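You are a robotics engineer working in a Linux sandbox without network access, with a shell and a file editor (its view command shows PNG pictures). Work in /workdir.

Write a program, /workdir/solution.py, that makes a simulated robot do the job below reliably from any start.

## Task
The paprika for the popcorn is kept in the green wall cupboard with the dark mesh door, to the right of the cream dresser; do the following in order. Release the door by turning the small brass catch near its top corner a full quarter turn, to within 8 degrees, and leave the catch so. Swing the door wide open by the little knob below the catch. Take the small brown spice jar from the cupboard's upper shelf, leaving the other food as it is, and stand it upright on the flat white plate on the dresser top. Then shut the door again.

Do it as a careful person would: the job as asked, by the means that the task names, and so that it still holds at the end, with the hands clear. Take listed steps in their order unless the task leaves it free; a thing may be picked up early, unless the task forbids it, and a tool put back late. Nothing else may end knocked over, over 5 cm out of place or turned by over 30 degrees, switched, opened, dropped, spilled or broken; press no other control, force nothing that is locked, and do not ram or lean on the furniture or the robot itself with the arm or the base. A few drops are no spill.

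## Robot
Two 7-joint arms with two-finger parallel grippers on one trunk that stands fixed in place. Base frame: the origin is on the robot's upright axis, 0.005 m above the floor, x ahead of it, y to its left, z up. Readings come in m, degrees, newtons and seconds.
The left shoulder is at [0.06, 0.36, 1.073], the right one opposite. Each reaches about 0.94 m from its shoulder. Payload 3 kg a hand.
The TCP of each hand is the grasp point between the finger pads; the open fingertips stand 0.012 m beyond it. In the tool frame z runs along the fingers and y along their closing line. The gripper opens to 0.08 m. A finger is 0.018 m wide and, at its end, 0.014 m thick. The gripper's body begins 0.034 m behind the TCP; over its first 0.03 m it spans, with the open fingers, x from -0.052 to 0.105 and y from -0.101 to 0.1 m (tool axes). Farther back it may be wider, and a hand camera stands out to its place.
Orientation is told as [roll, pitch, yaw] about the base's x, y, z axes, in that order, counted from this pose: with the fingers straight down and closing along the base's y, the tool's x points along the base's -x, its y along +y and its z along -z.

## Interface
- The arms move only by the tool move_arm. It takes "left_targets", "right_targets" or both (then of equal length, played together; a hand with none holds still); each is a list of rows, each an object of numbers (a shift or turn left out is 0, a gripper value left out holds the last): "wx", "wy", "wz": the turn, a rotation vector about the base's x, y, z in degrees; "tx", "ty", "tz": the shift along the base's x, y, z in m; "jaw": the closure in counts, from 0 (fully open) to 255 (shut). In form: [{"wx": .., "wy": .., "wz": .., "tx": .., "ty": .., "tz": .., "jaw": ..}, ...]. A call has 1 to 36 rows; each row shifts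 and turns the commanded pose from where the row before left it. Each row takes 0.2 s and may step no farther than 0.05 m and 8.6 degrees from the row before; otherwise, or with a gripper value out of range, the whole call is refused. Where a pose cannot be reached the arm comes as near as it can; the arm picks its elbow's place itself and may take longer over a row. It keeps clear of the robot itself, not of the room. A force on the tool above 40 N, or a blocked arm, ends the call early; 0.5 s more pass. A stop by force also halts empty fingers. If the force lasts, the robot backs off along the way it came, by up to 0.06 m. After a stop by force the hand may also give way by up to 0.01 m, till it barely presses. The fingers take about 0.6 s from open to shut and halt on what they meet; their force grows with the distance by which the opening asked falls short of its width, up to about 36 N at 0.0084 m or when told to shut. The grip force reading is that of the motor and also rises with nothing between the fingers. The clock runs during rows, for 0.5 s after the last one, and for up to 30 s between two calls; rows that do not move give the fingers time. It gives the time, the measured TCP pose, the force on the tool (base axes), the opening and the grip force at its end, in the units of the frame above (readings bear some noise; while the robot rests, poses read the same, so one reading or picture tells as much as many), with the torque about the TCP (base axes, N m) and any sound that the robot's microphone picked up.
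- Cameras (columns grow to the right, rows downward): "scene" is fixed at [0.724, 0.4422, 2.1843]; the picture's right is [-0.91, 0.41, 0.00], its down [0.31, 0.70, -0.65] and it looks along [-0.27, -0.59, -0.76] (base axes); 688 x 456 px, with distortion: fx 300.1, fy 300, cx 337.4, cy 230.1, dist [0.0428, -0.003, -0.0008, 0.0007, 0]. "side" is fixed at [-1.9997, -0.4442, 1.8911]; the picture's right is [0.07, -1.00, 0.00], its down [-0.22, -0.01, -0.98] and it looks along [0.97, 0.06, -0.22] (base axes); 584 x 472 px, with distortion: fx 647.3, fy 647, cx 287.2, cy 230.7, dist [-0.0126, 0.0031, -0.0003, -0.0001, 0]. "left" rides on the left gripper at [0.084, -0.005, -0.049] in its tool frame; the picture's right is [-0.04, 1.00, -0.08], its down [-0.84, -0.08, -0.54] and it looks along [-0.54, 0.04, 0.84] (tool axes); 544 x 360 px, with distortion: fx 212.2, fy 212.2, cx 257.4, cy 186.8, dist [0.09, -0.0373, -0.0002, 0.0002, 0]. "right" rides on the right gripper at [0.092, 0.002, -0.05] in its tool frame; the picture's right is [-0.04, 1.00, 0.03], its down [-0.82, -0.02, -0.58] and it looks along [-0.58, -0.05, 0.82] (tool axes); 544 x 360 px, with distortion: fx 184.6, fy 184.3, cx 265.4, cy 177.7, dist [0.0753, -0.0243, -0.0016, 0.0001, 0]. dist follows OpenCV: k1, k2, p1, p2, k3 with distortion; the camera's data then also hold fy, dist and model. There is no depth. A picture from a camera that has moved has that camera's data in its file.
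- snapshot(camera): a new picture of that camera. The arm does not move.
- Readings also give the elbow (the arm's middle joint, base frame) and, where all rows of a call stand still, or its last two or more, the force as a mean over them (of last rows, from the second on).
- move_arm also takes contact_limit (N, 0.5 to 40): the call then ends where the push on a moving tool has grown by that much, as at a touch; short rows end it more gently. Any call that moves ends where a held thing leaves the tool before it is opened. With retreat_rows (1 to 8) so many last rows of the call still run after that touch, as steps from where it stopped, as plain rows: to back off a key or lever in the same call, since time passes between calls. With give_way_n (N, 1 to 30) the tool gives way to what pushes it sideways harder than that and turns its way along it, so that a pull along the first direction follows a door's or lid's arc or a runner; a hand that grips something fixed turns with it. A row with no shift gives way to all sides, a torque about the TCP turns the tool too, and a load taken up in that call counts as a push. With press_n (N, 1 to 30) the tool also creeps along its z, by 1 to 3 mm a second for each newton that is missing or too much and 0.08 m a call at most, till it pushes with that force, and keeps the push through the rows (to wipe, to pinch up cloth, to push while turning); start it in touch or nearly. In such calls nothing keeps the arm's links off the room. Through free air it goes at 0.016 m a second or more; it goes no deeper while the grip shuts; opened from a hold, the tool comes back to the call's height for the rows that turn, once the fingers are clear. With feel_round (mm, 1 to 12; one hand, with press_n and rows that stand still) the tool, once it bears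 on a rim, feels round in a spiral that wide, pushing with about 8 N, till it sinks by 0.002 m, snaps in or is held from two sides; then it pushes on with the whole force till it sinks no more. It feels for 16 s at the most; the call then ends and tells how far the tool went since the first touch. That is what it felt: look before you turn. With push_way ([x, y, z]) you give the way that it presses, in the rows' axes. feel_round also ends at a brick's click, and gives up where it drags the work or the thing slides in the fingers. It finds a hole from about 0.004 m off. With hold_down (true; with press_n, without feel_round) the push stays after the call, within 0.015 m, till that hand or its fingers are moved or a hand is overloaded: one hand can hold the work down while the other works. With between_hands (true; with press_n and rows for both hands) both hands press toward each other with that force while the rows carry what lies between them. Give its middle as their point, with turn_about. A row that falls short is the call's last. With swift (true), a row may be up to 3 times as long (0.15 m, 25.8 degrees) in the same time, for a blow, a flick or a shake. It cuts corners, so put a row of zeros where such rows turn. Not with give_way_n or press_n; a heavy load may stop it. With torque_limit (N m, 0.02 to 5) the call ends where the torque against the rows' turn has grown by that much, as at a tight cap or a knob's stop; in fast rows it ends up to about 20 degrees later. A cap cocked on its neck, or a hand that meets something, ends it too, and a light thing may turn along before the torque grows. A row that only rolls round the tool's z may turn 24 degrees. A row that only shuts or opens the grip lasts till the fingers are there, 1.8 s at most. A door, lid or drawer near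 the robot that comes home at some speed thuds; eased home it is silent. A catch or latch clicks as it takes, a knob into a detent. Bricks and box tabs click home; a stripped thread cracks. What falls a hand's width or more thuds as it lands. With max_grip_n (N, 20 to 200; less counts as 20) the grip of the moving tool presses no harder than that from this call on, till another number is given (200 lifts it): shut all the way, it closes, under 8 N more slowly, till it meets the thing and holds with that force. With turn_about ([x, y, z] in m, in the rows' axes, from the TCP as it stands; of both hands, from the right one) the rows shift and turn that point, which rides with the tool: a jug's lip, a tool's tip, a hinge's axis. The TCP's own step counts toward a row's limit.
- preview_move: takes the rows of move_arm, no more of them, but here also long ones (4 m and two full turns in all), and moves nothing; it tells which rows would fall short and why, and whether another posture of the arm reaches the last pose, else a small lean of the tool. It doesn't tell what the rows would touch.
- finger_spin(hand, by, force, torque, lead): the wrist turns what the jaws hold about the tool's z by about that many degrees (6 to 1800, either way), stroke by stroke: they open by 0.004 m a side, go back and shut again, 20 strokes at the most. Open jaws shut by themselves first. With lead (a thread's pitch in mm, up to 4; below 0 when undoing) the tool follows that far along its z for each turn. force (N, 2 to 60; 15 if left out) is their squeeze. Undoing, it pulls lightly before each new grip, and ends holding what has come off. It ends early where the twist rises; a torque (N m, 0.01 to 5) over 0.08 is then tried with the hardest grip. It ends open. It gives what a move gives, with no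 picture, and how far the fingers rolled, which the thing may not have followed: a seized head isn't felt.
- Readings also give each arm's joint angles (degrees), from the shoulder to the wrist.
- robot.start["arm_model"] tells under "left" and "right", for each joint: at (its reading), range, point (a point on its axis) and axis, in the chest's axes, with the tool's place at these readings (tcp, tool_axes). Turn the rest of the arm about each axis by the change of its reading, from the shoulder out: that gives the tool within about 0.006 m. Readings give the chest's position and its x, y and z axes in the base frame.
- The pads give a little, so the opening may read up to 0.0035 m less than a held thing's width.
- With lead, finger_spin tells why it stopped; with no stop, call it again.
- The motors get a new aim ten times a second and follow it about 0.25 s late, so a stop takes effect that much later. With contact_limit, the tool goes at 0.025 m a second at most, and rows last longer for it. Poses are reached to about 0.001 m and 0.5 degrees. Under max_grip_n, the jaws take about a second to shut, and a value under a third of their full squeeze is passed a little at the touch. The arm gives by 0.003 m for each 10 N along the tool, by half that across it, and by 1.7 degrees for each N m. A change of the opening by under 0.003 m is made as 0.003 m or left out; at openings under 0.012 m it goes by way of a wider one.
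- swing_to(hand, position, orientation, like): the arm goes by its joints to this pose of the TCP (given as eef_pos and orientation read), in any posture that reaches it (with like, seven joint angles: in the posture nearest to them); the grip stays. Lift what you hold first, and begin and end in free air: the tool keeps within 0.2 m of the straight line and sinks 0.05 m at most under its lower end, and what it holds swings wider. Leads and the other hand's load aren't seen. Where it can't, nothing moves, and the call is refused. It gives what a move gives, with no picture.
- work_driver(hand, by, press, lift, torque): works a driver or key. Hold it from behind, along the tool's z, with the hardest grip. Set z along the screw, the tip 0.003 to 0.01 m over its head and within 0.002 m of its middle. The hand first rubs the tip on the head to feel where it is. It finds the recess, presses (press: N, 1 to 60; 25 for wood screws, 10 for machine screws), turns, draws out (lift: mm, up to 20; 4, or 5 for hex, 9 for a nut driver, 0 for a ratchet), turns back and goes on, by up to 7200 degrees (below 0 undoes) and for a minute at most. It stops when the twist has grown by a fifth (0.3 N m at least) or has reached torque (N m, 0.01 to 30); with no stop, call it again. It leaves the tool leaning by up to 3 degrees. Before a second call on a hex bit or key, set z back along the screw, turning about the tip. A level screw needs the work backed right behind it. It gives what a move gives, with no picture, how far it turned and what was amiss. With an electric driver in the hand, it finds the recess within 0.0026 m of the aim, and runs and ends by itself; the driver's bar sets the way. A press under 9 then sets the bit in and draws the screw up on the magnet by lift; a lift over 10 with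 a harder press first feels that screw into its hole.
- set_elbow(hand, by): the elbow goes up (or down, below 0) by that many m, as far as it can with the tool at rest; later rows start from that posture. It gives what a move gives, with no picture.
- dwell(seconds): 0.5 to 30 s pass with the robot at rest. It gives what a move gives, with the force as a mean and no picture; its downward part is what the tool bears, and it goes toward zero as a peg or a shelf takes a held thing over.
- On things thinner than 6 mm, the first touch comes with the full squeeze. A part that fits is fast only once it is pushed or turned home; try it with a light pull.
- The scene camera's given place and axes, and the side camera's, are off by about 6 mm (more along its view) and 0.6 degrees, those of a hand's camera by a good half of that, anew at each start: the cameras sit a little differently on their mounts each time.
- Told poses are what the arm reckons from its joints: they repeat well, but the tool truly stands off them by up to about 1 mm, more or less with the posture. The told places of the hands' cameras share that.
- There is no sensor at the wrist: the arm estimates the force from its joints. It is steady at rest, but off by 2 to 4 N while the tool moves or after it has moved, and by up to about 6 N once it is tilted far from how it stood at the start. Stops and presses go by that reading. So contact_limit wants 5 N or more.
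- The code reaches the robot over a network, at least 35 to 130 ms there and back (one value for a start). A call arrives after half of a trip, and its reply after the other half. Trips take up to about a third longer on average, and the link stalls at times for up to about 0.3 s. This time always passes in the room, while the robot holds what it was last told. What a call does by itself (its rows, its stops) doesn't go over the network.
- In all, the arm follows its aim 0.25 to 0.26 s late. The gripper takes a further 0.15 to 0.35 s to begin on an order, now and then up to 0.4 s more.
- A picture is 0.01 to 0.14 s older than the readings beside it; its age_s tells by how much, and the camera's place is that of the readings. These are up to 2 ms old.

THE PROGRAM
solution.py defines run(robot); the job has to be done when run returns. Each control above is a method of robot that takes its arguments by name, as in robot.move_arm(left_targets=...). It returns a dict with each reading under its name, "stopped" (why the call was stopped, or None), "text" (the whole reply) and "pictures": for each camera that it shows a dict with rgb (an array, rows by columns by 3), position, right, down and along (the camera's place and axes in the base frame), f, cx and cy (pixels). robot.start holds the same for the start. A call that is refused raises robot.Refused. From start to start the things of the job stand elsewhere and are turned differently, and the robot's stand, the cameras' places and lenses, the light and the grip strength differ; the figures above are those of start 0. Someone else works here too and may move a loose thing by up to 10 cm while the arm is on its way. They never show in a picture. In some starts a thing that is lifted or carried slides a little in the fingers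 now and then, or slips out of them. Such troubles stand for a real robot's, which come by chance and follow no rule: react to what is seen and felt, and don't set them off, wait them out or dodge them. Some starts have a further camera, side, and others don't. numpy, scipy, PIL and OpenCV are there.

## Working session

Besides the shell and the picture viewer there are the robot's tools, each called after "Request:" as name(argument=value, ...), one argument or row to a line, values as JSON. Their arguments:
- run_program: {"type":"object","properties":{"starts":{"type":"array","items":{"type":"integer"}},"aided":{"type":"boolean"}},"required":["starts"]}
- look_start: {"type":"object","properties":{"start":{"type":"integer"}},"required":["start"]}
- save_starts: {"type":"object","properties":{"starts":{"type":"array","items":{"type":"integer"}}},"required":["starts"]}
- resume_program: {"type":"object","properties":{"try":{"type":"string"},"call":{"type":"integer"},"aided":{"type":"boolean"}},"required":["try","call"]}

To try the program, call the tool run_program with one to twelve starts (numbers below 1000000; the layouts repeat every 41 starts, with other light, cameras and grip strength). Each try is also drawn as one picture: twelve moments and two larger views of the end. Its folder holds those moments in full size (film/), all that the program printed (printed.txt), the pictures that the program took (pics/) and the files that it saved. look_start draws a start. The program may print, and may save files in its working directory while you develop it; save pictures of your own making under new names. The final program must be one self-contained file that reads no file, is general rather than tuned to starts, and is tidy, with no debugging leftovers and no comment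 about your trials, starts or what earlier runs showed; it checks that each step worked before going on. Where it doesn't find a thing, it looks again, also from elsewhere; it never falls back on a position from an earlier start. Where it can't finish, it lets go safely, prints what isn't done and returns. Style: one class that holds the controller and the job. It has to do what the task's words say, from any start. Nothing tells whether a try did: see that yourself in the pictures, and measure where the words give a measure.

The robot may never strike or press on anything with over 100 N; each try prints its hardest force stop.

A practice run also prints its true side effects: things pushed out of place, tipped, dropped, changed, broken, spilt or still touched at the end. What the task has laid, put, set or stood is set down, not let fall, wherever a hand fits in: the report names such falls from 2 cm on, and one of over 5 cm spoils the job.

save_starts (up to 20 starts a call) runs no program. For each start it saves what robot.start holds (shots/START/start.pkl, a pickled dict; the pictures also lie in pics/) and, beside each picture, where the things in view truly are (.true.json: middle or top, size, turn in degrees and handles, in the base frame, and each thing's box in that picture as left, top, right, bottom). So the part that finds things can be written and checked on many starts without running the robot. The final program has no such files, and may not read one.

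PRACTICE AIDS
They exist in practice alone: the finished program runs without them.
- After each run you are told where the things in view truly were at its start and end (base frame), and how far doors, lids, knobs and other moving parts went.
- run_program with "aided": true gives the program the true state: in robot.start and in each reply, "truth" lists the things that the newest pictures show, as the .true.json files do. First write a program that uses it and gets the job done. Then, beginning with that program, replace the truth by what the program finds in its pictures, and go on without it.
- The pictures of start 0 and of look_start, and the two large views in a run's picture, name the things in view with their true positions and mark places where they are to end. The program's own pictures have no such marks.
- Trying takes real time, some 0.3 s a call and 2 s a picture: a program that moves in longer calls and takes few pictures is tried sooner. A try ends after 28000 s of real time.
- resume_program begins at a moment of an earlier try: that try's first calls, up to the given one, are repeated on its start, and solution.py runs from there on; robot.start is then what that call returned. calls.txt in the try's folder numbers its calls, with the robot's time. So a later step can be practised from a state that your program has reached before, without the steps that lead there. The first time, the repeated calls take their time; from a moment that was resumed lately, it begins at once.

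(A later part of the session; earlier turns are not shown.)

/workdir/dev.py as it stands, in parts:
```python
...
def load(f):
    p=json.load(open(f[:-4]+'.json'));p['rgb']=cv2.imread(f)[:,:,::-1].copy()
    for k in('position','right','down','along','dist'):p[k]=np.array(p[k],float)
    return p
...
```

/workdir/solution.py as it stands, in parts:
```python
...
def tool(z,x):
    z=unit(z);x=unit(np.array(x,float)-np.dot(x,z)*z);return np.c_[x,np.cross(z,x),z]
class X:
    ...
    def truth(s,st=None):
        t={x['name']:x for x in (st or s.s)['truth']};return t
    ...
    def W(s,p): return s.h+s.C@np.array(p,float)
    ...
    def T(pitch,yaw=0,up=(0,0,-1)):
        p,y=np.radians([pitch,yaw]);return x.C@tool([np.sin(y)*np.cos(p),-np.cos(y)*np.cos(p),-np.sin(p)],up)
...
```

```bash
mkdir -p /workdir/src && cd /workdir/src && cat > a_head.py <<'E'
"""Fetch the spice jar from the mesh-door wall cupboard and stand it on the plate.

The right arm does the job and its hand camera finds the things. The open door stands
just in front of the shoulder, so every move is checked on a model of the whole arm.

Cupboard frame: origin at the foot of the door's hinge, x along the shut door, y out
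into the room, z up. Lengths are in m, joint angles in rad, other angles in degrees.
"""
import cv2
import numpy as np
from scipy import ndimage, optimize
from scipy.spatial.transform import Rotation

# The arm: (offset, length, twist sign) per joint, and how readings map to these angles.
SHOULDER = np.array([0.06, -0.36, 1.073])
LINKS = [(0, 0, 0), (0, 0, -1), (0, .316, 1), (.0825, 0, 1), (-.0825, .384, -1), (0, 0, 1), (.088, 0, 1)]
JOINT_SIGN = np.array([1, 1, 1, -1, 1, -1, 1.0])
JOINT_ZERO = np.radians([0, 0, 0, 0, 0, 180, 180])
TOOL_LENGTH = 0.207
FINGERS_DOWN = np.diag([-1.0, 1.0, -1.0])

# The arm's bulk as capsules: (frame, one end, other end, radius). Frame 7 is the tool's.
BULK = [
    (0, (0, 0, 0), (0, -.078, 0), .057), (0, (0, -.02, -.07), (0, 0, -.28), .07),
    (1, (0, 0, .01), (0, -.18, 0), .056), (1, (0, 0, .08), (0, -.15, .012), .057),
    (2, (0, 0, -.11), (0, 0, -.07), .056), (2, (.02, .003, -.055), (.0825, .01, 0), .056),
    (2, (.02, .016, -.075), (.0825, .062, 0), .056),
    (3, (0, 0, .01), (-.0625, .055, .003), .056), (3, (0, 0, .062), (-.0625, .078, .016), .056),
    (3, (-.0825, .07, 0), (-.0825, .11, 0), .056),
    (4, (0, 0, -.245), (0, 0, -.215), .056), (4, (0, .025, -.2), (0, .045, -.18), .048),
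    (4, (.012, .07, -.15), (.016, .098, -.03), .029), (4, (-.012, .07, -.15), (-.016, .098, -.03), .029),
    (4, (0, .055, 0), (0, .083, 0), .051),
    (5, (0, 0, -.025), (0, 0, .01), .049), (5, (.03, 0, .01), (.06, 0, .008), .048),
    (5, (.045, .022, 0), (.045, .022, 0), .045), (5, (.088, .044, 0), (.088, -.07, 0), .045),
    (7, (0, -.04, -.125), (0, -.072, -.123), .026),
    (7, (0, -.084, -.053), (0, .084, -.053), .022), (7, (0, -.078, -.08), (0, .078, -.08), .028),
    (7, (.045, 0, -.08), (.07, 0, -.065), .013), (7, (.09, 0, -.053), (.09, 0, -.053), .024),
]

# The robot's own stand, mast, head and left arm, as boxes in the base frame.
ROBOT_BOXES = np.array([
    [[-.26, -.52, .00], [.18, .52, .75]], [[-.22, -.04, .70], [-.14, .04, 1.6]],
    [[-.23, -.14, 1.47], [-.05, .07, 1.62]], [[-.02, .23, .70], [.20, .49, 1.52]],
    [[.20, .23, 1.29], [.63, .49, 1.60]]])

# The cupboard and its fittings, in the cupboard frame.
DOOR_WIDTH, DOOR_HEIGHT, DOOR_THICK, DOOR_RAIL = 0.392, 0.44, 0.018, 0.035
DOOR_WIDE = 103.0
KNOB = np.array([0.372, 0.021, 0.12])
CATCH = np.array([0.407, 0.021, 0.30])
SHELF_TOP = 0.228
DOOR_BOX = np.array([[[0, -DOOR_THICK, 0], [DOOR_WIDTH, 0, DOOR_HEIGHT]]])
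KNOB_BOX = np.array([[[.36, 0, .108], [.384, .027, .132]]])
CATCH_BOX = np.array([[[.395, -.02, .29], [.418, .032, .346]]])
CASE_BOXES = np.array([
    [[0, -.042, -.005], [.022, -.02, .445]], [[0, -.32, -.005], [.012, -.02, .445]],
    [[.398, -.32, -.005], [.42, -.02, .445]], [[0, -.32, .423], [.42, -.02, .445]],
    [[0, -.32, -.005], [.42, -.022, SHELF_TOP]], [[-2, -.6, -1.3], [1, -.305, 2]]])

# Space that the arm keeps out of, in the cupboard frame: wall shelves, the dresser and
# what stands on it, the worktop, the window shutter and the sideboard.
ROOM_BOXES = np.array([
    [[.575, .06, .07], [.9, 2, .30]], [[.565, .06, .43], [.9, 2, .75]], [[.77, -.4, -1.3], [.9, 2, 2]],
    [[.28, .13, -1.3], [.9, 1.05, -.338]], [[.15, 1.04, -1.3], [.9, 2, -.29]],
    [[.38, .19, -.4], [.64, .45, -.125]], [[.32, .45, -.4], [.72, .68, -.26]],
    [[.53, .66, -.4], [.76, .9, -.06]], [[-.55, -.3, .04], [-.04, .03, .9]],
    [[-1.5, -.3, -1.3], [-.02, .2, -.2]], [[-1.5, -.3, -.3], [-.55, .15, .06]]])


def unit(v):
    v = np.asarray(v, float)
    return v / np.linalg.norm(v, axis=-1, keepdims=True)


def turn(axis, degrees):
    """Rotation matrix about 'x', 'y' or 'z'; a stack of them for an array of angles."""
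    vector = np.asarray(degrees, float)[..., None] * np.eye(3)["xyz".index(axis)]
    return Rotation.from_rotvec(vector, degrees=True).as_matrix()


def axes_of(z, x):
    """Orthonormal axes with this z, and x as near to the given one as can be."""
    z = unit(z)
    y = unit(np.cross(z, x))
    return np.stack([np.cross(y, z), y, z], -1)


def turn_between(start, end):
    return Rotation.from_matrix(end @ np.swapaxes(start, -1, -2)).as_rotvec()


def box_distance(points, boxes):
    """Signed distance from each point to the nearest of some axis-aligned boxes."""
    x, y, z = (np.ascontiguousarray(points[..., k]) for k in range(3))
    nearest = np.full(x.shape, np.inf)
    for middle, half in zip(boxes.mean(1), (boxes[:, 1] - boxes[:, 0]) / 2):
        a, b, c = (np.abs(v - m) - h for v, m, h in zip((x, y, z), middle, half))
        outside = np.sqrt(np.maximum(a, 0) ** 2 + np.maximum(b, 0) ** 2 + np.maximum(c, 0) ** 2)
        nearest = np.minimum(nearest, outside + np.minimum(np.maximum(np.maximum(a, b), c), 0))
    return nearest


def arm_frames(q):
    """Origins (n, 8, 3) and axes (n, 8, 3, 3) of the seven joints and the tool."""
    q = np.atleast_2d(q) * JOINT_SIGN + JOINT_ZERO
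    origins, axes = np.empty((len(q), 8, 3)), np.empty((len(q), 8, 3, 3))
    point, (x, y, z) = SHOULDER, np.eye(3)
    for k, (offset, length, twist) in enumerate(LINKS):
        if twist:
            y, z = twist * z, -twist * y
        point = point + offset * x + length * z
        cos, sin = np.cos(q[:, k:k + 1]), np.sin(q[:, k:k + 1])
        x, y = cos * x + sin * y, cos * y - sin * x
        origins[:, k], axes[:, k, :, 0], axes[:, k, :, 1], axes[:, k, :, 2] = point, x, y, z
    origins[:, 7], axes[:, 7] = point + TOOL_LENGTH * z, axes[:, 6]
    return origins, axes


def tool_poses(q):
    origins, axes = arm_frames(q)
    return origins[:, 7], axes[:, 7]


def jacobian(origins, axes):
    joints = axes[:, :7, :, 2] * JOINT_SIGN[:, None]
    return np.concatenate([np.cross(joints, origins[:, 7:] - origins[:, :7]), joints], 2).transpose(0, 2, 1)


def chain_of_balls(start, end, radius):
    """Rows of (x, y, z, radius) that fill a capsule."""
    count = int(np.ceil(np.linalg.norm(np.subtract(end, start)) / np.sqrt(0.02 * radius))) + 1
    return np.c_[np.linspace(start, end, count), np.full(count, radius)]
E
cat > c_ctrl.py <<'E'


class PaprikaJob:
    """The controller of the right arm, its perception and the steps of the job."""

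    def __init__(self, robot):
        self.robot = robot
        self.rng = np.random.default_rng(0)
        self.low, self.high = np.radians(robot.start["arm_model"]["right"]["range"]).T
        self.reading = robot.start
        self.aim = self.pose()
        chains = [chain_of_balls(*capsule) for _, *capsule in BULK]
        self.balls = np.vstack(chains)
        self.ball_frame = np.repeat([capsule[0] for capsule in BULK], [len(c) for c in chains])
        near, far = np.meshgrid(self.ball_frame, self.ball_frame, indexing="ij")
        may_meet = (near <= 1) & (far >= 5) | (near <= 4) & (far == 7)
        self.ball_pairs = np.where(may_meet, self.balls[:, 3] + self.balls[:, 3:], -np.inf)
        self.hinge = self.axes = None      # the cupboard frame, once found
        self.door = 0.0                    # the door's opening angle
        self.food = np.zeros((0, 4))       # balls round the things on the shelf, cupboard frame
        self.load = np.zeros((0, 4))       # balls round the held jar, tool frame
        self.init_camera()

    # ---------------------------------------------------------------- readings and moves

    def pose(self):
        rotation = Rotation.from_euler("xyz", self.reading["right_orientation"], degrees=True)
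        return np.array(self.reading["right_eef_pos"]), rotation.as_matrix() @ FINGERS_DOWN

    def joints(self):
        return np.radians(self.reading["right_joint angles"])

    def gap(self):
        return self.reading["right_finger_gap"]

    def force(self):
        return np.array(self.reading["right_wrist_force"])

    def play(self, poses, step=0.03, degrees=6.0, **options):
        """Move the tool straight from pose to pose. Tells whether it got to the last one."""
        rows = []
        for position, rotation in poses:
            shift, twist = position - self.aim[0], np.degrees(turn_between(self.aim[1], rotation))
            count = int(max(np.linalg.norm(shift) / step, np.linalg.norm(twist) / degrees)) + 1
            values = (np.r_[shift, twist] / count).tolist()
            rows += [dict(zip(("tx", "ty", "tz", "wx", "wy", "wz"), values))] * count
            self.aim = position, rotation
        for first in range(0, len(rows), 36):
            self.reading = self.robot.move_arm(right_targets=rows[first:first + 36], **options)
            if self.reading["stopped"]:
                break
        position, rotation = self.pose()
        arrived = (not self.reading["stopped"] and np.linalg.norm(position - self.aim[0]) < 0.012
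                   and np.linalg.norm(turn_between(rotation, self.aim[1])) < 0.1)
        if not arrived:
            self.aim = position, rotation
        return arrived

    def shift(self, by, step=0.02, **options):
        return self.play([(self.aim[0] + by, self.aim[1])], step, **options)

    def set_gap(self, gap, squeeze=200):
        jaw = int(round(255 * (1 - np.clip(gap / 0.08, 0, 1))))
        self.reading = self.robot.move_arm(right_targets=[{"jaw": jaw}, {"tx": 0}, {"tx": 0}], max_grip_n=squeeze)

    def swing(self, q):
        """Go by the joints to this posture."""
        position, rotation = (a[0] for a in tool_poses(q))
        angles = Rotation.from_matrix(rotation @ FINGERS_DOWN).as_euler("xyz", degrees=True)
        try:
            self.reading = self.robot.swing_to(hand="right", position=position.tolist(),
                                               orientation=angles.tolist(), like=np.degrees(q).tolist())
        except self.robot.Refused:
            return False
        self.aim = self.pose()
        return not self.reading["stopped"]

    # ---------------------------------------------------------------- the arm's model

    def to_base(self, points):
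        return self.hinge + np.asarray(points) @ self.axes.T

    def to_cupboard(self, points):
        return (points - self.hinge) @ self.axes

    def solve(self, q, position, rotation, rounds):
        """Least-motion inverse kinematics, as the arm itself follows rows. Gives (q, reached)."""
        q = np.atleast_2d(q)
        for left in range(rounds, -1, -1):
            origins, axes = arm_frames(q)
            error = np.c_[position - origins[:, 7], turn_between(axes[:, 7], rotation)]
            if left:
                slope = jacobian(origins, axes)
                across = slope.transpose(0, 2, 1)
                change = (across @ np.linalg.solve(slope @ across + 1e-4 * np.eye(6), error[..., None]))[..., 0]
                change /= np.maximum(1, np.abs(change).max(1, keepdims=True) / 0.4)
                q = np.clip(q + change, self.low, self.high)
        return q, np.linalg.norm(error, axis=1) < 1e-3

    def postures(self, positions, rotations, seeds):
        """Many postures for each of some tool poses. Gives them and each one's pose number."""
        which = np.repeat(np.arange(len(positions)), seeds)
        q = self.rng.uniform(self.low, self.high, (len(which), 7))
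        q[::seeds] = self.joints()
        q, reached = self.solve(q, positions[which], rotations[which], 25)
        return q[reached], which[reached]

    def distances(self, q, door=None, working=False, gap=None):
        """How far each part of the arm is from all that it must not touch, for each posture.

        While working, the fingers and the fittings that they take are left out.
        """
        q = np.atleast_2d(q)
        origins, axes = arm_frames(q)
        half = (self.gap() if gap is None else gap) / 2
        fingers = [(0, side * (half + out), z, radius) for side in (-1, 1)
                   for out, z, radius in ((.006, .003, .0105), (.008, -.012, .011), (.013, -.027, .014))]
        carried = np.zeros((0, 4)) if working else np.vstack([fingers, self.load])
        balls = np.vstack([self.balls, carried])
        frame = np.r_[self.ball_frame, np.full(len(carried), 7)]
        points = origins[:, frame] + np.einsum("nsij,sj->nsi", axes[:, frame], balls[:, :3])
        nearest = box_distance(points, ROBOT_BOXES)
        if self.hinge is None:
            nearest = np.minimum(nearest, box_distance(points, UNSEEN_BOXES))
        else:
            local = self.to_cupboard(points)
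            on_door = local @ turn("z", self.door if door is None else door)
            parts = [(local, ROOM_BOXES), (local, CASE_BOXES), (on_door, DOOR_BOX)]
            if not working:
                parts += [(local, CATCH_BOX), (on_door, KNOB_BOX)]
            for part in parts:
                nearest = np.minimum(nearest, box_distance(*part))
            for ball in self.food:
                nearest = np.minimum(nearest, np.linalg.norm(local - ball[:3], axis=-1) - ball[3])
        upper, lower = np.flatnonzero(self.ball_frame <= 4)[::2], np.flatnonzero(self.ball_frame >= 5)
        a, b = points[:, upper], points[:, lower]
        apart = np.sqrt(np.abs((a * a).sum(2)[:, :, None] + (b * b).sum(2)[:, None] - 2 * a @ b.transpose(0, 2, 1)))
        itself = (apart - self.ball_pairs[np.ix_(upper, lower)]).min((1, 2))
        limits = 0.4 * np.minimum(q - self.low, self.high - q)
        stretch = 0.4 * (q[:, 3] - np.radians(30))
        return np.c_[nearest - balls[:, 3], itself, limits, stretch]

    def clearance(self, q, **state):
        q = np.atleast_2d(q)
        return np.concatenate([self.distances(q[k:k + 200], **state).min(1) for k in range(0, len(q), 200)] + [[]])

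    def trace(self, q, poses, states, least=0.0):
        """Follow tool poses from many postures at once.

        Gives the least clearance so far at each pose, (poses, postures), and the last postures.
        """
        q, worst, history = q.copy(), np.full(len(q), np.inf), []
        for (position, rotation), state in zip(poses, states):
            live = np.flatnonzero(worst > least)
            if len(live):
                moved, reached = self.solve(q[live], np.broadcast_to(position, (len(q), 3))[live],
                                            np.broadcast_to(rotation, (len(q), 3, 3))[live], 4)
                reached &= np.abs(moved - q[live]).max(1) < 0.35
                worst[live] = np.minimum(worst[live], np.where(reached, self.clearance(moved, **state), -1))
                q[live] = moved
            history.append(worst.copy())
        return np.array(history), q

    # ---------------------------------------------------------------- ways through free air

    def free_part(self, start, end, needed):
        """The postures along a straight joint move, up to where it comes too near to something."""
        line = np.linspace(start, end, int(np.linalg.norm((end - start) * JOINT_REACH) / 0.02) + 2)[1:]
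        for first in range(0, len(line), 25):
            piece = line[first:first + 25]
            tight = np.flatnonzero(self.clearance(piece) < needed(piece))
            if len(tight):
                return line[:first + tight[0]], False
        return line, True

    def find_route(self, start, goals, margin, tries):
        """Postures that lead from start to one of the goals (two random trees, then shortened)."""
        ends = np.vstack([start, goals])
        at_ends = self.clearance(ends) - 0.003

        def needed(q):
            away = np.linalg.norm((q[:, None] - ends) * JOINT_REACH, axis=2)
            return np.minimum(margin, (at_ends + 0.15 * away).min(1))

        def branch(tree, k):
            return [] if k < 0 else branch(tree, tree[1][k]) + [tree[0][k]]

        def grow(tree, target):
            k = int(np.argmin(np.linalg.norm((np.array(tree[0]) - target) * JOINT_REACH, axis=1)))
            line, whole = self.free_part(tree[0][k], target, needed)
            nodes = (line if whole else line[:-2])[::-8][::-1]
            for node in nodes:
                tree[0].append(node)
                tree[1].append(k)
                k = len(tree[0]) - 1
            return len(nodes) > 0, whole

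        for goal in goals:
            if self.free_part(start, goal, needed)[1]:
                return [start, goal]
        trees = ([start], [-1]), (list(goals), [-1] * len(goals))
        for attempt in range(tries):
            this, other = trees[attempt % 2], trees[1 - attempt % 2]
            target = this[0][self.rng.integers(len(this[0]))] + self.rng.normal(0, 0.9, 7)
            if grow(this, np.clip(target, self.low, self.high))[0] and grow(other, this[0][-1])[1]:
                break
        else:
            return None
        route = branch(trees[0], len(trees[0][0]) - 1) + branch(trees[1], len(trees[1][0]) - 1)[-2::-1]
        for _ in range(80):
            i, j = np.sort(self.rng.integers(len(route) - 1, size=2))
            a, b = (route[k] + self.rng.random() * (route[k + 1] - route[k]) for k in (i, j))
            if i < j and self.free_part(a, b, needed)[1]:
                route[i + 1:j + 1] = [a, b]
        short, k = [start], 0
        while k < len(route) - 1:
            k = next((j for j in range(len(route) - 1, k + 1, -1)
                      if self.free_part(route[k], route[j], needed)[1]), k + 1)
            short.append(route[k])
        return short

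    def hops(self, start, end):
        """Split a straight joint move into pieces in which the tool goes nearly straight."""
        path = tool_poses(np.linspace(start, end, 11))[0]
        bulge = np.linalg.norm(path - np.linspace(path[0], path[-1], 11), axis=1).max()
        sag = path[[0, -1], 2].min() - path[:, 2].min()
        if bulge < 0.08 and sag < 0.025:
            return [end]
        middle = (start + end) / 2
        return self.hops(start, middle) + self.hops(middle, end)

    def travel(self, goals):
        """Take the arm through free air to one of these postures. Gives that one's number."""
        goals = np.atleast_2d(goals)
        for margin in (0.05, 0.04, 0.04, 0.03, 0.03, 0.02):
            route = self.find_route(self.joints(), goals, margin, 1200)
            if route is None:
                continue
            hops = [q for start, end in zip(route, route[1:]) for q in self.hops(start, end)]
            if all(self.swing(q) and self.posture_error(q) < 0.04 for q in hops):
                return int(np.argmin(np.abs(goals - route[-1]).max(1)))
        raise RuntimeError("the arm found no free way")

    def posture_error(self, q):
        origins, _ = arm_frames([q, self.joints()])
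        return np.linalg.norm(origins[0] - origins[1], axis=1).max()

    def best_postures(self, q, clearance, enough, count=6):
        """Numbers of the postures with the most room that need the least travel."""
        effort = np.linalg.norm((q - self.joints()) * JOINT_REACH, axis=1)
        room = np.minimum(clearance, enough)
        good = np.flatnonzero((room > 0.004) & (room > room.max(initial=0) - 0.008))
        return good[np.argsort(effort[good])[:count]]

    def go_to(self, position, rotation):
        """Take the tool through free air to a pose. Tells whether any posture reaches it."""
        q, _ = self.postures(position[None], rotation[None], 200)
        best = self.best_postures(q, self.clearance(q), 0.06)
        if len(best):
            self.travel(q[best])
        return len(best) > 0
E
cat >> a_head.py <<'E'
E
python3 - <<'E'
s=open('/workdir/src/a_head.py').read()
s=s.replace("TOOL_LENGTH = 0.207\n","JOINT_REACH = np.array([.6, .6, .45, .45, .22, .24, .12])    # m of sweep for each rad\nTOOL_LENGTH = 0.207\n")
s=s.replace("# The cupboard and its fittings","# Until the cupboard is found, the arm keeps out of this space ahead and to the right.\nUNSEEN_BOXES = np.array([[[-1, -2, 0], [2, -.66, 3]], [[.72, -2, 0], [2, 2, 3]], [[.35, -2, 0], [2, 2, 1.12]]])\n\n# The cupboard and its fittings")
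open('/workdir/src/a_head.py','w').write(s)
E
cat > e_door.py <<'E'

    # ---------------------------------------------------------------- the catch

    def turn_catch(self, angle):
        """Pinch the catch's fin, which stands at this angle, and roll it to the quarter turn."""
        fin = self.to_base(CATCH + [0, 0.005, 0])
        back = 0.05 * self.axes[:, 1]
        grips = np.array([axes_of([0, -1, 0], [side, 0, 0]) for side in (-1, 1)])
        rolls = [self.axes @ turn("y", a) @ grips for a in np.linspace(angle, 91, 10)]
        self.set_gap(0.03)
        q, which = self.postures(np.array([fin + back] * 2), rolls[0], 150)
        poses = [(fin + back, rolls[0]), (fin + back / 2, rolls[0])] + [(fin, r) for r in rolls]
        poses += [(fin + back / 2, rolls[-1]), (fin + back, rolls[-1])]
        room, _ = self.trace(q, [(p, r[which]) for p, r in poses], [{"working": True}] * len(poses))
        best = self.best_postures(q, room[-1], 0.05)
        if not len(best):
            raise RuntimeError("the catch is out of reach")
        grip = which[best[self.travel(q[best])]]
        if self.play([(fin + back, rolls[0][grip]), (fin, rolls[0][grip])], 0.01, contact_limit=12):
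            self.set_gap(0)
            if 0.003 < self.gap() < 0.014:
                self.play([(fin, r[grip]) for r in rolls[1:]], degrees=4)
            self.set_gap(0.03)
        self.shift(back)

    # ---------------------------------------------------------------- the door

    def knob_pose(self, angle, grip, back=0.0):
        """The tool's pose on the knob with the door at this angle, or so far back from it."""
        rotation = self.axes @ turn("z", angle) @ grip
        away = unit(self.axes @ turn("z", angle)[:, 1] - rotation[..., 2])
        return self.to_base(turn("z", angle) @ KNOB) + back * away, rotation

    def plan_stroke(self, target):
        """Ways to take the knob that swing the door farthest towards the target in one grip.

        Gives postures just before the knob, their grips, and the angle that they reach.
        """
        square = axes_of([0, -1, 0], [-1, 0, 0])
        leans = [(roll, lean) for roll in (-90, -60, -30, 0, 30) for lean in (0, 20, 35)]
        leans += [(roll, lean) for roll in (-30, -15, 0, 15) for lean in (55, 75)]
        grips = np.array([turn("y", roll) @ turn("z", -lean) @ square for roll, lean in leans])
        angles = np.linspace(self.door, target, int(abs(target - self.door) / 4) + 2)
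        q, which = self.postures(*self.knob_pose(self.door, grips, KNOB_BACK), 50)
        grips = grips[which]
        poses = [self.knob_pose(self.door, grips, back) for back in (KNOB_BACK, KNOB_BACK / 2)]
        poses += [self.knob_pose(a, grips) for a in angles]
        states = [{"door": a, "working": True} for a in np.r_[self.door, self.door, angles]]
        room = self.trace(q, poses, states, 0.008)[0][2:]
        for margin in (0.028, 0.02, 0.014, 0.008):
            last = int((room > margin).any(1).sum()) - 1
            if last == len(angles) - 1 or last >= 5:
                break
        if last < 1:
            raise RuntimeError("the arm can't swing the door any farther")
        if last < len(angles) - 1 and last >= 5:
            last -= 1
        best = self.best_postures(q, room[last], 0.04)
        return q[best], grips[best], angles[last]

    def stroke_door(self, target):
        """Take the knob and swing the door as far towards the target as one grip allows."""
        self.set_gap(0.05)
        q, grips, end = self.plan_stroke(target)
        grip = grips[self.travel(q)]
        way_in = [self.knob_pose(self.door, grip, back) for back in (KNOB_BACK, 0)]
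        if self.play(way_in, 0.01, contact_limit=12):
            self.set_gap(0)
            if 0.018 < self.gap() < 0.03:
                angles = np.linspace(self.door, end, int(abs(end - self.door) / 2) + 2)[1:]
                for first in range(0, len(angles), 8):
                    moved = self.play([self.knob_pose(a, grip) for a in angles[first:first + 8]])
                    if self.gap() < 0.015:
                        break
                    x, y, _ = self.to_cupboard(self.pose()[0])
                    self.door = np.degrees(np.arctan2(y, x) - np.arctan2(KNOB[1], KNOB[0]))
                    if not moved:
                        break
            self.set_gap(0.05)
        self.shift(self.knob_pose(self.door, grip, KNOB_BACK)[0] - self.knob_pose(self.door, grip)[0])
E
sed -i 's/^KNOB = .*/&\nKNOB_BACK = 0.045/' a_head.py
cat > x_log.py <<'E'


import pickle, time
np.set_printoptions(precision=4, suppress=True, linewidth=220)
class Spy:
    def __init__(s, robot):
        s.r = robot; s.start = robot.start; s.Refused = robot.Refused; s.n = 0; s.truth = {t['name']: t for t in robot.start.get('truth', [])}; s.all = robot.start.get('truth')
    def __getattr__(s, name):
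        def call(**k):
            d = {a: (len(b) if 'targets' in a else np.round(b).tolist() if a == 'like' else b) for a, b in k.items() if a not in ('hand', 'position', 'orientation')}
            try: a = getattr(s.r, name)(**k)
            except s.Refused as e:
                print('  REFUSED', name, d, e); raise
            s.n += 1
            if a.get('truth'): s.truth.update({t['name']: t for t in a['truth']}); s.all = a['truth']
            tr = [s.truth.get(n, {}).get('now') for n in ('meat safe catch', 'meat safe door')] if s.truth else ''
            if 'time_s' in a:
                extra = [l for l in a['text'].split('\n') if not l.startswith(('left', 'right', 'chest', 'time_s'))]
                print(f"  {s.n} {name[:5]} {list(d.values())} t{a['time_s']} p{a['right_eef_pos']} q{np.round(a['right_joint angles']).astype(int).tolist()} F{a['right_wrist_force']} T{a['right_wrist_torque']} g{a['right_finger_gap']}".replace(', ', ',').replace('.0,', ','), tr, *extra)
            elif name != 'snapshot': print('  ', s.n, name, a['text'])
            return a
        return call
E
cat > x_t1.py <<'E'

class Dev(PaprikaJob):
    n=0
    def init_camera(s):
        p=s.robot.start['pictures']['right'];P,R=s.pose()
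        s.cam_p=R.T@(p['position']-P);s.cam_R=R.T@np.c_[p['right'],p['down'],p['along']]
    def cup(s):
        t=s.robot.truth;s.hinge=np.array(t['meat safe door']['pivot']);v=np.array(t['meat safe catch']['pivot'])-s.hinge
        s.axes=turn('z',np.degrees(np.arctan2(v[1],v[0])-np.arctan2(-0.0205,0.407)));s.door=t['meat safe door']['now']
    def snap(s,cam='right'):
        a=s.robot.snapshot(camera=cam)
        pickle.dump(dict(pic=a['pictures'][cam],s={k:v for k,v in s.reading.items() if k!='pictures'},truth=a.get('truth')),open(f'snap{s.n:02d}.pkl','wb'));s.n+=1
    def view(s,eye,at,up=(0,0,1)):
        A=axes_of(np.subtract(at,eye),up)@turn('z',90);R=A@s.cam_R.T;R=axes_of(R[:,2],R[:,0])
        ok=s.go_to(eye-R@s.cam_p,R);print('view',ok)
        if ok:s.snap()
def run(robot):
    j=Dev(Spy(robot));j.cup();t=time.process_time;W=j.to_base
    if j.pose()[0][1]<-.55: j.play([(np.array([.25,-.53,1.31]),j.pose()[1])])
    j.view(np.array([.46,-.34,1.44]),[.46,-.8,1.36])
    j.view(W([.36,.13,.24]),W([.38,0,.19]))
    j.turn_catch(0);print('cpu',t());j.snap()
    for k in range(3):
        if j.door<100: j.stroke_door(103);print('door',j.door,'cpu',t());j.snap();j.snap('side')
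    j.set_gap(.08)
    j.view(W([.24,.15,.40]),W([.2,-.15,.22]));print('cpu',t());j.snap('scene');j.snap('side')
    j.view(W([.30,.06,.36]),W([.08,-.15,.24]))
    j.view(W([.18,.06,.38]),W([.18,-.15,.24]))
    for k in range(3):
        if j.door>1: j.stroke_door(0);print('door',j.door,'cpu',t());j.snap()
E
cd /workdir; cat src/a_head.py src/c_ctrl.py src/e_door.py src/x_log.py src/x_t1.py > solution.py
cat > fake.py <<'E'
"""Kinematic stand-in for the robot, for offline checks of the planner."""
import pickle,json,numpy as np
from scipy.spatial.transform import Rotation as Rot
class Fake:
    class Refused(Exception): pass
    def __init__(s,M,i):
        s.M=M;s.start=pickle.load(open(f'shots/{i}/start.pkl','rb'));s.start['truth']=json.load(open(f'shots/{i}/pics/000_scene.true.json'))['things']
        s.q=np.radians(s.start['right_joint angles']);s.g=.08;s.t=0;s.low,s.high=np.radians(s.start['arm_model']['right']['range']).T;s.width=lambda:.008 if s.g<.04 else .024 if s.g<.052 else .04;s.Q=[s.q]
    def out(s):
        p,R=s.M.tool_poses(s.q);d={k:v for k,v in s.start.items() if k not in('truth',)}
        d.update({'right_eef_pos':p[0].round(4).tolist(),'right_orientation':Rot.from_matrix(R[0]@s.M.FINGERS_DOWN).as_euler('xyz',degrees=True).tolist(),'right_joint angles':np.degrees(s.q).round(1).tolist(),'right_finger_gap':s.g,'time_s':round(s.t,1),'text':'time_s','right_elbow':s.M.arm_frames(s.q)[0][0,3].tolist()});return d
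    def move_arm(s,right_targets,**k):
        p,R=s.M.tool_poses(s.q)
        for r in right_targets:
            d=np.array([r.get(c,0) for c in('tx','ty','tz')]);w=np.array([r.get(c,0) for c in('wx','wy','wz')]);assert np.linalg.norm(d)<=.05 and np.linalg.norm(w)<=8.6
            for _ in range(2):
                p=p+d/2;R=Rot.from_rotvec(w/2,degrees=True).as_matrix()@R;s.q=s.M.PaprikaJob.solve(s,s.q,p,R,4)[0][0];s.Q.append(s.q)
            if 'jaw' in r: s.g=round(.08*(1-r['jaw']/255),4) if r['jaw']<255 else s.width()
            s.t+=.2
        s.t+=.6;return s.out()
    def swing_to(s,like,**k):
        s.Q+=list(np.linspace(s.q,np.radians(like),12));s.q=np.radians(like);s.t+=2;return s.out()
    def snapshot(s,camera): return dict(pictures={camera:s.start['pictures'][camera]})
    def dwell(s,**k): return s.out()
E
time python3 -c "
import solution as M,fake
M.run(fake.Fake(M,0))" | grep -v move_ | cut -c1-100
```

```text
view False
view FalseTraceback (most recent call last):
  File "<string>", line 3, in <module>
    M.run(fake.Fake(M,0))
    ~~~~~^^^^^^^^^^^^^^^^
  File "/workdir/solution.py", line 522, in run
    j.turn_catch(0);print('cpu',t());j.snap()
    ~~~~~~~~~~~~^^^
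  File "/workdir/solution.py", line 415, in turn_catch
    raise RuntimeError("the catch is out of reach")
RuntimeError: the catch is out of reach

real	0m0.757s
user	0m0.690s
sys	0m0.112s
```

```bash
cd /workdir; sed -i 's/(0, (0, -.02, -.07), (0, 0, -.28), .07)/(0, (0, -.02, -.07), (0, 0, -.16), .07)/' src/a_head.py;  cat src/a_head.py src/c_ctrl.py src/e_door.py src/x_log.py src/x_t1.py > solution.py
python3 -c "
import solution as M,fake,numpy as np
j=M.Dev(M.Spy(fake.Fake(M,0)));j.cup();d=j.distances(j.joints())[0];print(len(d),d.round(3))
"; time python3 -c "
import solution as M,fake
M.run(fake.Fake(M,0))" | grep -v move_ | cut -c1-70; rm -f snap*.pkl
```

```text
116 [0.206 0.194 0.181 0.169 0.171 0.153 0.123 0.093 0.212 0.234 0.258 0.263 0.243 0.224 0.204 0.244 0.261 0.278 0.268 0.246 0.224 0.187 0.174 0.161 0.151 0.129 0.108 0.089 0.171 0.15  0.131 0.114 0.099 0.09  0.086 0.086
 0.092 0.104 0.1   0.101 0.106 0.115 0.1   0.12  0.139 0.168 0.197 0.221 0.242 0.297 0.317 0.315 0.3   0.285 0.271 0.258 0.293 0.313 0.319 0.304 0.29  0.276 0.263 0.189 0.206 0.176 0.168 0.161 0.135 0.109 0.129 0.092
 0.092 0.092 0.092 0.092 0.072 0.057 0.042 0.036 0.052 0.07  0.088 0.106 0.124 0.142 0.16  0.179 0.197 0.035 0.055 0.076 0.098 0.12  0.141 0.163 0.185 0.119 0.118 0.118 0.106 0.082 0.08  0.072 0.171 0.173 0.175 0.06
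 0.703 0.405 1.111 0.371 1.123 0.552 0.988 0.635]
  2 swing [[-58,-50,32,130,-36,92,-64.0]] t3.8 p[0.2997,-0.549,1.3369]
  3 swing [[-55,-50,56,136,-78,78,-76.0]] t5.8 p[0.4571,-0.4244,1.3783
view True
  5 swing [[-68,-7,37,114,-114,62,-61.0]] t7.8 p[0.5358,-0.7802,1.3584
view True
  8 swing [[-63,0,40,95,-100,68,-25.0]] t11.0 p[0.582,-0.7545,1.4485] 
  9 swing [[-62,5,41,83,-92,72,-4.0]] t13.0 p[0.5757,-0.7657,1.495] q[
cpu 0.86319746
  17 swing [[-57,2,35,91,-93,70,-60.0]] t27.8 p[0.5809,-0.7529,1.4559]
  18 swing [[-51,-2,27,104,-95,68,-6.0]] t29.8 p[0.5629,-0.7603,1.3705
  19 swing [[-50,-3,25,108,-96,67,6.0]] t31.8 p[0.5554,-0.7623,1.3499]
  20 swing [[-49,-3,22,112,-97,67,21.0]] t33.8 p[0.5402,-0.7736,1.315]
door 71.310517781815 cpu 1.39639324
  33 swing [[-5,-79,-7,130,-132,5,-26.0]] t52.6 p[0.2122,-0.3851,1.615
  34 swing [[16,-71,0,133,-137,25,-34.0]] t54.6 p[0.2775,-0.302,1.6152
  35 swing [[50,-52,-4,149,-102,118,5.0]] t56.6 p[0.3598,-0.3837,1.399
  36 swing [[59,-48,-7,151,-83,146,18.0]] t58.6 p[0.2814,-0.4089,1.328
  37 swing [[59,-50,-8,150,-77,150,22.0]] t60.6 p[0.2621,-0.4265,1.315
door 103.00333023827788 cpu 1.91197227
  47 swing [[66,-76,43,158,-64,145,-25.0]] t73.6 p[0.0602,-0.3691,1.33
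  48 swing [[19,-59,37,145,-67,113,-47.0]] t75.6 p[0.2339,-0.2867,1.38
  49 swing [[-28,-42,31,131,-70,81,-69.0]] t77.6 p[0.4294,-0.4593,1.40
  50 swing [[-74,-28,31,111,-79,57,-94.0]] t79.6 p[0.3997,-0.7375,1.50
view True
cpu 2.41658516
  54 swing [[-112,-42,53,99,-64,67,-98.0]] t81.6 p[0.3632,-0.7014,1.58
  55 swing [[-151,-56,74,88,-49,77,-103.0]] t83.6 p[0.3987,-0.7886,1.4
  56 swing [[-153,-56,75,86,-44,70,-103.0]] t85.6 p[0.4126,-0.8187,1.4
view True
  58 swing [[-151,-53,73,87,-46,73,-109.0]] t87.6 p[0.3855,-0.81,1.490
  59 swing [[-149,-52,73,88,-47,74,-110.0]] t89.6 p[0.3836,-0.8008,1.4
  60 swing [[-147,-51,72,88,-48,75,-110.0]] t91.6 p[0.3838,-0.7893,1.5
  61 swing [[-121,-48,54,90,-58,51,-100.0]] t93.6 p[0.4437,-0.6616,1.6
  62 swing [[-111,-38,39,117,-60,18,-101.0]] t95.6 p[0.3423,-0.8206,1.
view True
  65 swing [[-122,-49,27,92,-53,11,-95.0]] t98.8 p[0.3049,-0.624,1.786
  66 swing [[-136,-61,-3,81,-9,54,-95.0]] t100.8 p[0.0359,-0.3096,1.82
  67 swing [[-131,-57,-12,107,18,100,-104.0]] t102.8 p[-0.0943,-0.4878
  68 swing [[-127,-52,-22,133,46,147,-113.0]] t104.8 p[0.0362,-0.451,1
  69 swing [[-125,-51,-21,136,42,145,-116.0]] t106.8 p[0.038,-0.4623,1
door 83.19551992401156 cpu 3.254605559
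  78 swing [[-145,-73,-12,152,62,144,-89.0]] t118.6 p[0.1363,-0.4599,1
  79 swing [[-126,-77,-16,152,58,132,-83.0]] t120.6 p[0.1391,-0.4543,1
  80 swing [[-100,-82,-20,152,53,115,-74.0]] t122.6 p[0.1411,-0.4517,1
  81 swing [[-95,-84,-19,151,51,111,-71.0]] t124.6 p[0.1451,-0.4507,1.
  82 swing [[-91,-85,-19,151,49,109,-70.0]] t126.6 p[0.1481,-0.4498,1.
  83 swing [[-86,-91,-11,150,43,102,-61.0]] t128.6 p[0.1675,-0.4406,1.
door 19.81940606621286 cpu 3.833131839
  94 swing [[-131,-90,49,120,71,70,-4.0]] t146.0 p[0.5035,-0.651,1.328
door -0.006333777288412513 cpu 4.074106079
real	0m4.017s
user	0m4.062s
sys	0m0.115s
```

Request:
run_program(
  starts=[0],
  aided=true,
)

```text
start 0: the program crashed; ended at 4 s after 8 calls; force stops 0; side effects: none; picture: runs/004_start0/film.png
truly, at the start (base frame, m): meat safe catch middle [0.557, -0.83, 1.495], turned to -0.0 degrees (shut 0.0, open 90.0); meat safe door middle [0.36, -0.838, 1.415], turned to 0.0 degrees (shut 0.0, open 105.0); spice jar middle [0.334, -0.873, 1.464], turned -70.0 degrees; enamel plate middle [0.633, 0.046, 0.865], turned -3.0 degrees; cheese wheel middle [0.301, -0.924, 1.249], turned -172.0 degrees; grater crank middle [0.677, 0.424, 0.943], turned to 0.0 degrees (shut 0.0, open 360.0); dry salami middle [0.464, -0.905, 1.445], turned 174.0 degrees; sunflower oil bottle middle [0.945, 0.327, 1.552], turned -93.0 degrees; ham sandwich middle [0.467, -0.961, 1.228]
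truly, at the end (base frame, m): meat safe catch middle [0.557, -0.83, 1.495], turned to -0.0 degrees (shut 0.0, open 90.0); meat safe door middle [0.36, -0.838, 1.415], turned to 0.0 degrees (shut 0.0, open 105.0); spice jar middle [0.334, -0.873, 1.464], turned -70.0 degrees; enamel plate middle [0.633, 0.046, 0.865], turned -3.0 degrees; grater crank middle [0.677, 0.424, 0.943], turned to 0.0 degrees (shut 0.0, open 360.0); cheese wheel middle [0.301, -0.924, 1.249], turned -172.0 degrees; dry salami middle [0.464, -0.905, 1.445], turned 174.0 degrees; sunflower oil bottle middle [0.945, 0.327, 1.552], turned -93.0 degrees
truly, parts that move: meat safe catch turns from 0 (shut) to 90 (open) degrees: -0 at the start, -0 to -0 on the way, -0 at the end; meat safe door turns from 0 (shut) to 105 (open) degrees: 0 at the start, 0 to 0 on the way, 0 at the end; grater crank turns from 0 (shut) to 360 (open) degrees: 0 at the start, 0 to 0 on the way, 0 at the end
  1 move_ [6] t1.8 p[0.2501,-0.5298,1.3096] q[-60,-50,9,125,7,105,-52] F[0,-0.4,-0.5] T[0.04,-0.1,0.05] g0.0801 [-0.0, 0.0]
  2 swing [[-57,-50,32,130,-36,92,-64.0]] t3.6 p[0.3005,-0.548,1.3373] q[-56,-49,32,130,-37,92,-63] F[-0.7,-0.6,1.2] T[0.31,-0.17,0.0] g0.0801 [-0.0, 0.0]
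  REFUSED swing_to {'like': [-55.0, -50.0, 56.0, 136.0, -78.0, 79.0, -76.0]} it found no way there; nothing moved
  REFUSED swing_to {'like': [-55.0, -50.0, 56.0, 136.0, -78.0, 79.0, -76.0]} it found no way there; nothing moved
  REFUSED swing_to {'like': [-55.0, -50.0, 56.0, 136.0, -78.0, 79.0, -76.0]} it found no way there; nothing moved
  REFUSED swing_to {'like': [-55.0, -50.0, 56.0, 136.0, -78.0, 79.0, -76.0]} it found no way there; nothing moved
  REFUSED swing_to {'like': [-55.0, -50.0, 56.0, 136.0, -78.0, 79.0, -76.0]} it found no way there; nothing moved
  REFUSED swing_to {'like': [-55.0, -50.0, 56.0, 136.0, -78.0, 79.0, -76.0]} it found no way there; nothing moved
Traceback (most recent call last):
  File "solution.py", line 520, in run
    j.view(np.array([.46,-.34,1.44]),[.46,-.8,1.36])
    ~~~~~~^^^^^^^^^^^^^^^^^^^^^^^^^^^^^^^^^^^^^^^^^^
  File "solution.py", line 515, in view
    ok=s.go_to(eye-R@s.cam_p,R);print('view',ok)
  File "solution.py", line 397, in go_to
    self.travel(q[best])
    ~~~~~~~~~~~^^^^^^^^^
  File "solution.py", line 379, in travel
    raise RuntimeError("the arm found no free way")
RuntimeError: the arm found no free way
```

```bash
cd /workdir; sed -n '1,/^def run/p' src/x_t1.py | head -n -1 > src/x_dev.py; cat > src/x_t2.py <<'E'
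def run(robot):
    j=Dev(Spy(robot));j.cup();W=j.to_base;rng=np.random.default_rng(1);LOG=[]
    j.play([(np.array([.25,-.53,1.31]),j.pose()[1])])
    def hop(q):
        q0=j.joints();t=j.reading['time_s'];ok=j.swing(q);d=j.distances(q)[0]
        print('HOP',ok,np.degrees(q).round(),'step',np.degrees(abs(q-q0).max()).round(),'err',np.degrees(j.joints()-q).round(1) if ok else '',round(j.posture_error(q),3),'self',d[-9].round(3),'min',d.min().round(3),d.argmin(),'dt',round(j.reading['time_s']-t,1))
        if not ok:
            P,R=tool_poses(np.linspace(q0,q,8)[1:]);a=j.play(list(zip(P,R)));e0=j.posture_error(q)
            for k in range(2):
                j.reading=j.robot.set_elbow(hand='right',by=float(arm_frames(q)[0][0,3,2]-j.reading['right_elbow'][2])) if abs(arm_frames(q)[0][0,3,2]-j.reading['right_elbow'][2])>.002 else j.reading
                print('HOP   rows',a,round(e0,3),round(j.posture_error(q),3))
            j.aim=j.pose()
    hop(np.radians([-57,-50,32,130,-36,92,-64.0]));hop(np.radians([-55.0, -50.0, 56.0, 136.0, -78.0, 79.0, -76.0]))
    for k in range(50):
        while True:
            q=j.joints()+rng.normal(0,rng.choice([.1,.3,.5]),7);L=np.linspace(j.joints(),q,15)
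            if j.clearance(L[3:]).min()>.05 and len(j.hops(L[0],q))==1: break
        try: hop(q)
        except robot.Refused: pass
E
cat src/a_head.py src/c_ctrl.py src/e_door.py src/x_log.py src/x_dev.py src/x_t2.py > solution.py
```

```text
(no output)
```

Request:
run_program(
  starts=[0],
  aided=true,
)

```text
start 0: the program ran to its end; ended at 77 s after 59 calls; force stops 0; side effects: none; picture: runs/005_start0/film.png
truly, at the start (base frame, m): meat safe catch middle [0.557, -0.83, 1.495], turned to -0.0 degrees (shut 0.0, open 90.0); meat safe door middle [0.36, -0.838, 1.415], turned to 0.0 degrees (shut 0.0, open 105.0); spice jar middle [0.334, -0.873, 1.464], turned -70.0 degrees; enamel plate middle [0.633, 0.046, 0.865], turned -3.0 degrees; cheese wheel middle [0.301, -0.924, 1.249], turned -172.0 degrees; grater crank middle [0.677, 0.424, 0.943], turned to 0.0 degrees (shut 0.0, open 360.0); dry salami middle [0.464, -0.905, 1.445], turned 174.0 degrees; sunflower oil bottle middle [0.945, 0.327, 1.552], turned -93.0 degrees; ham sandwich middle [0.467, -0.961, 1.228]
truly, at the end (base frame, m): meat safe catch middle [0.557, -0.83, 1.495], turned to -0.0 degrees (shut 0.0, open 90.0); meat safe door middle [0.36, -0.838, 1.415], turned to 0.0 degrees (shut 0.0, open 105.0); spice jar middle [0.334, -0.873, 1.464], turned -70.0 degrees; enamel plate middle [0.633, 0.046, 0.865], turned -3.0 degrees; grater crank middle [0.677, 0.424, 0.943], turned to 0.0 degrees (shut 0.0, open 360.0); popcorn maker switch middle [0.765, -0.073, 0.902], turned to -30.0 degrees (shut -30.0, open 30.0); sunflower oil bottle middle [0.945, 0.327, 1.552], turned -93.0 degrees; popcorn bowl middle [0.608, -0.273, 0.895], turned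 -3.0 degrees; string drawer middle [0.705, -0.063, 0.717], slid to 0.0 (shut 0.0, open 0.346)
truly, parts that move: meat safe catch turns from 0 (shut) to 90 (open) degrees: -0 at the start, -0 to -0 on the way, -0 at the end; meat safe door turns from 0 (shut) to 105 (open) degrees: 0 at the start, 0 to 0 on the way, 0 at the end; grater crank turns from 0 (shut) to 360 (open) degrees: 0 at the start, 0 to 0 on the way, 0 at the end; dial scale pan slides from 0 (shut) to 30 (open) mm: 0 at the start, 0 to 0 on the way, 0 at the end; egg cup drawer slides from 0 (shut) to 122 (open) mm: 0 at the start, 0 to 0 on the way, 0 at the end; napkin ring drawer slides from 0 (shut) to 122 (open) mm: 0 at the start, 0 to 0 on the way, 0 at the end; left shutter turns from 0 (shut) to 170 (open) degrees: 166 at the start, 166 to 166 on the way, 166 at the end; piping drawer slides from 0 (shut) to 122 (open) mm: 0 at the start, 0 to 0 on the way, 0 at the end
, 0.0]
HOP True [  14.   -0.   40.  148.   36.  -17. -151.] step 12.0 err [-2.3  0.3  2.8 -0.3  1.8 -0.5 -1.6] 0.003 self 0.066 min 0.066 107 dt 1.1
  50 swing [[6,5,45,154,43,-18,-158.0]] t67.5 p[0.4438,-0.0446,0.9376] q[10,4,39,155,38,-18,-153] F[-0.7,0,-0.4] T[0.05,-0.02,0.15] g0.0801 [-0.0, 0.0]
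HOP True [   6.    5.   45.  154.   43.  -18. -158.] step 6.0 err [ 4.7 -0.5 -5.9  0.7 -5.   0.1  4.6] 0.008 self 0.063 min 0.063 107 dt 0.9
  51 swing [[23,10,42,153,37,-20,-155.0]] t68.7 p[0.3417,0.0602,0.9185] q[24,10,42,153,39,-20,-157] F[0.9,0.7,0.1] T[-0.02,0.17,0.32] g0.0801 [-0.0, 0.0]
HOP True [  23.   10.   42.  153.   37.  -20. -155.] step 13.0 err [ 0.5  0.1 -0.2 -0.4  1.8 -0.  -1.7] 0.003 self 0.064 min 0.064 107 dt 1.2
  52 swing [[28,2,31,145,29,-21,-159.0]] t70.6 p[0.4238,0.091,1.0484] q[21,2,38,145,30,-21,-160] F[-0.5,1.4,-0.9] T[-0.1,-0.04,-0.02] g0.0801 [-0.0, 0.0]
HOP True [  28.    2.   31.  145.   29.  -21. -159.] step 11.0 err [-7.   0.3  7.1 -0.2  0.7 -0.  -0.9] 0.002 self 0.062 min 0.062 107 dt 1.9
  53 swing [[21,1,30,146,34,-25,-163.0]] t71.6 p[0.4907,0.0202,1.0607] q[18,1,33,146,34,-25,-163] F[-1,-0.9,-0.7] T[-0.03,0.07,0.01] g0.0801 [-0.0, 0.0]
HOP True [  21.    1.   30.  146.   34.  -25. -163.] step 8.0 err [-3.1  0.   3.2 -0.1  0.4  0.1 -0.4] 0.001 self 0.06 min 0.055 113 dt 1.0
  54 swing [[12,2,38,146,39,-23,-155.0]] t72.7 p[0.5,-0.0054,1.0404] q[17,2,32,146,38,-24,-154] F[0.8,2.5,-1.1] T[-0.14,0.15,0.06] g0.0801 [-0.0, 0.0]
HOP True [  12.    2.   38.  146.   39.  -23. -155.] step 8.0 err [ 4.9  0.  -5.1  0.2 -0.7 -0.2  0.7] 0.002 self 0.064 min 0.064 107 dt 1.1
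  55 swing [[20,-2,36,153,36,-22,-143.0]] t74.6 p[0.4294,0.0128,1.015] q[20,-2,36,154,36,-22,-142] F[1.2,0.4,-1.9] T[0.09,0.12,0.12] g0.0801 [-0.0, 0.0]
HOP True [  20.   -2.   36.  153.   36.  -22. -143.] step 12.0 err [-0.1 -0.1 -0.1  0.1 -0.6  0.1  0.4] 0.001 self 0.071 min 0.071 107 dt 1.9
  56 swing [[28,-5,50,143,55,-21,-143.0]] t75.8 p[0.2975,0.1497,1.098] q[25,-6,53,143,56,-21,-144] F[1.8,1.4,-1.3] T[0.02,0.14,0.08] g0.0801 [-0.0, 0.0]
HOP True [  28.   -5.   50.  143.   55.  -21. -143.] step 19.0 err [-2.7 -0.4  2.8 -0.2  1.1  0.3 -0.8] 0.003 self 0.071 min 0.071 107 dt 1.2
  57 swing [[25,9,44,144,63,-17,-145.0]] t76.9 p[0.3632,0.0808,0.9553] q[27,9,42,144,64,-17,-146] F[0,2.2,0.6] T[-0.14,-0.04,0.24] g0.0801 [-0.0, 0.0]
HOP True [  25.    9.   44.  144.   63.  -17. -145.] step 14.0 err [ 1.9 -0.1 -1.8 -0.2  0.6 -0.  -0.4] 0.002 self 0.07 min 0.07 107 dt 1.1
```

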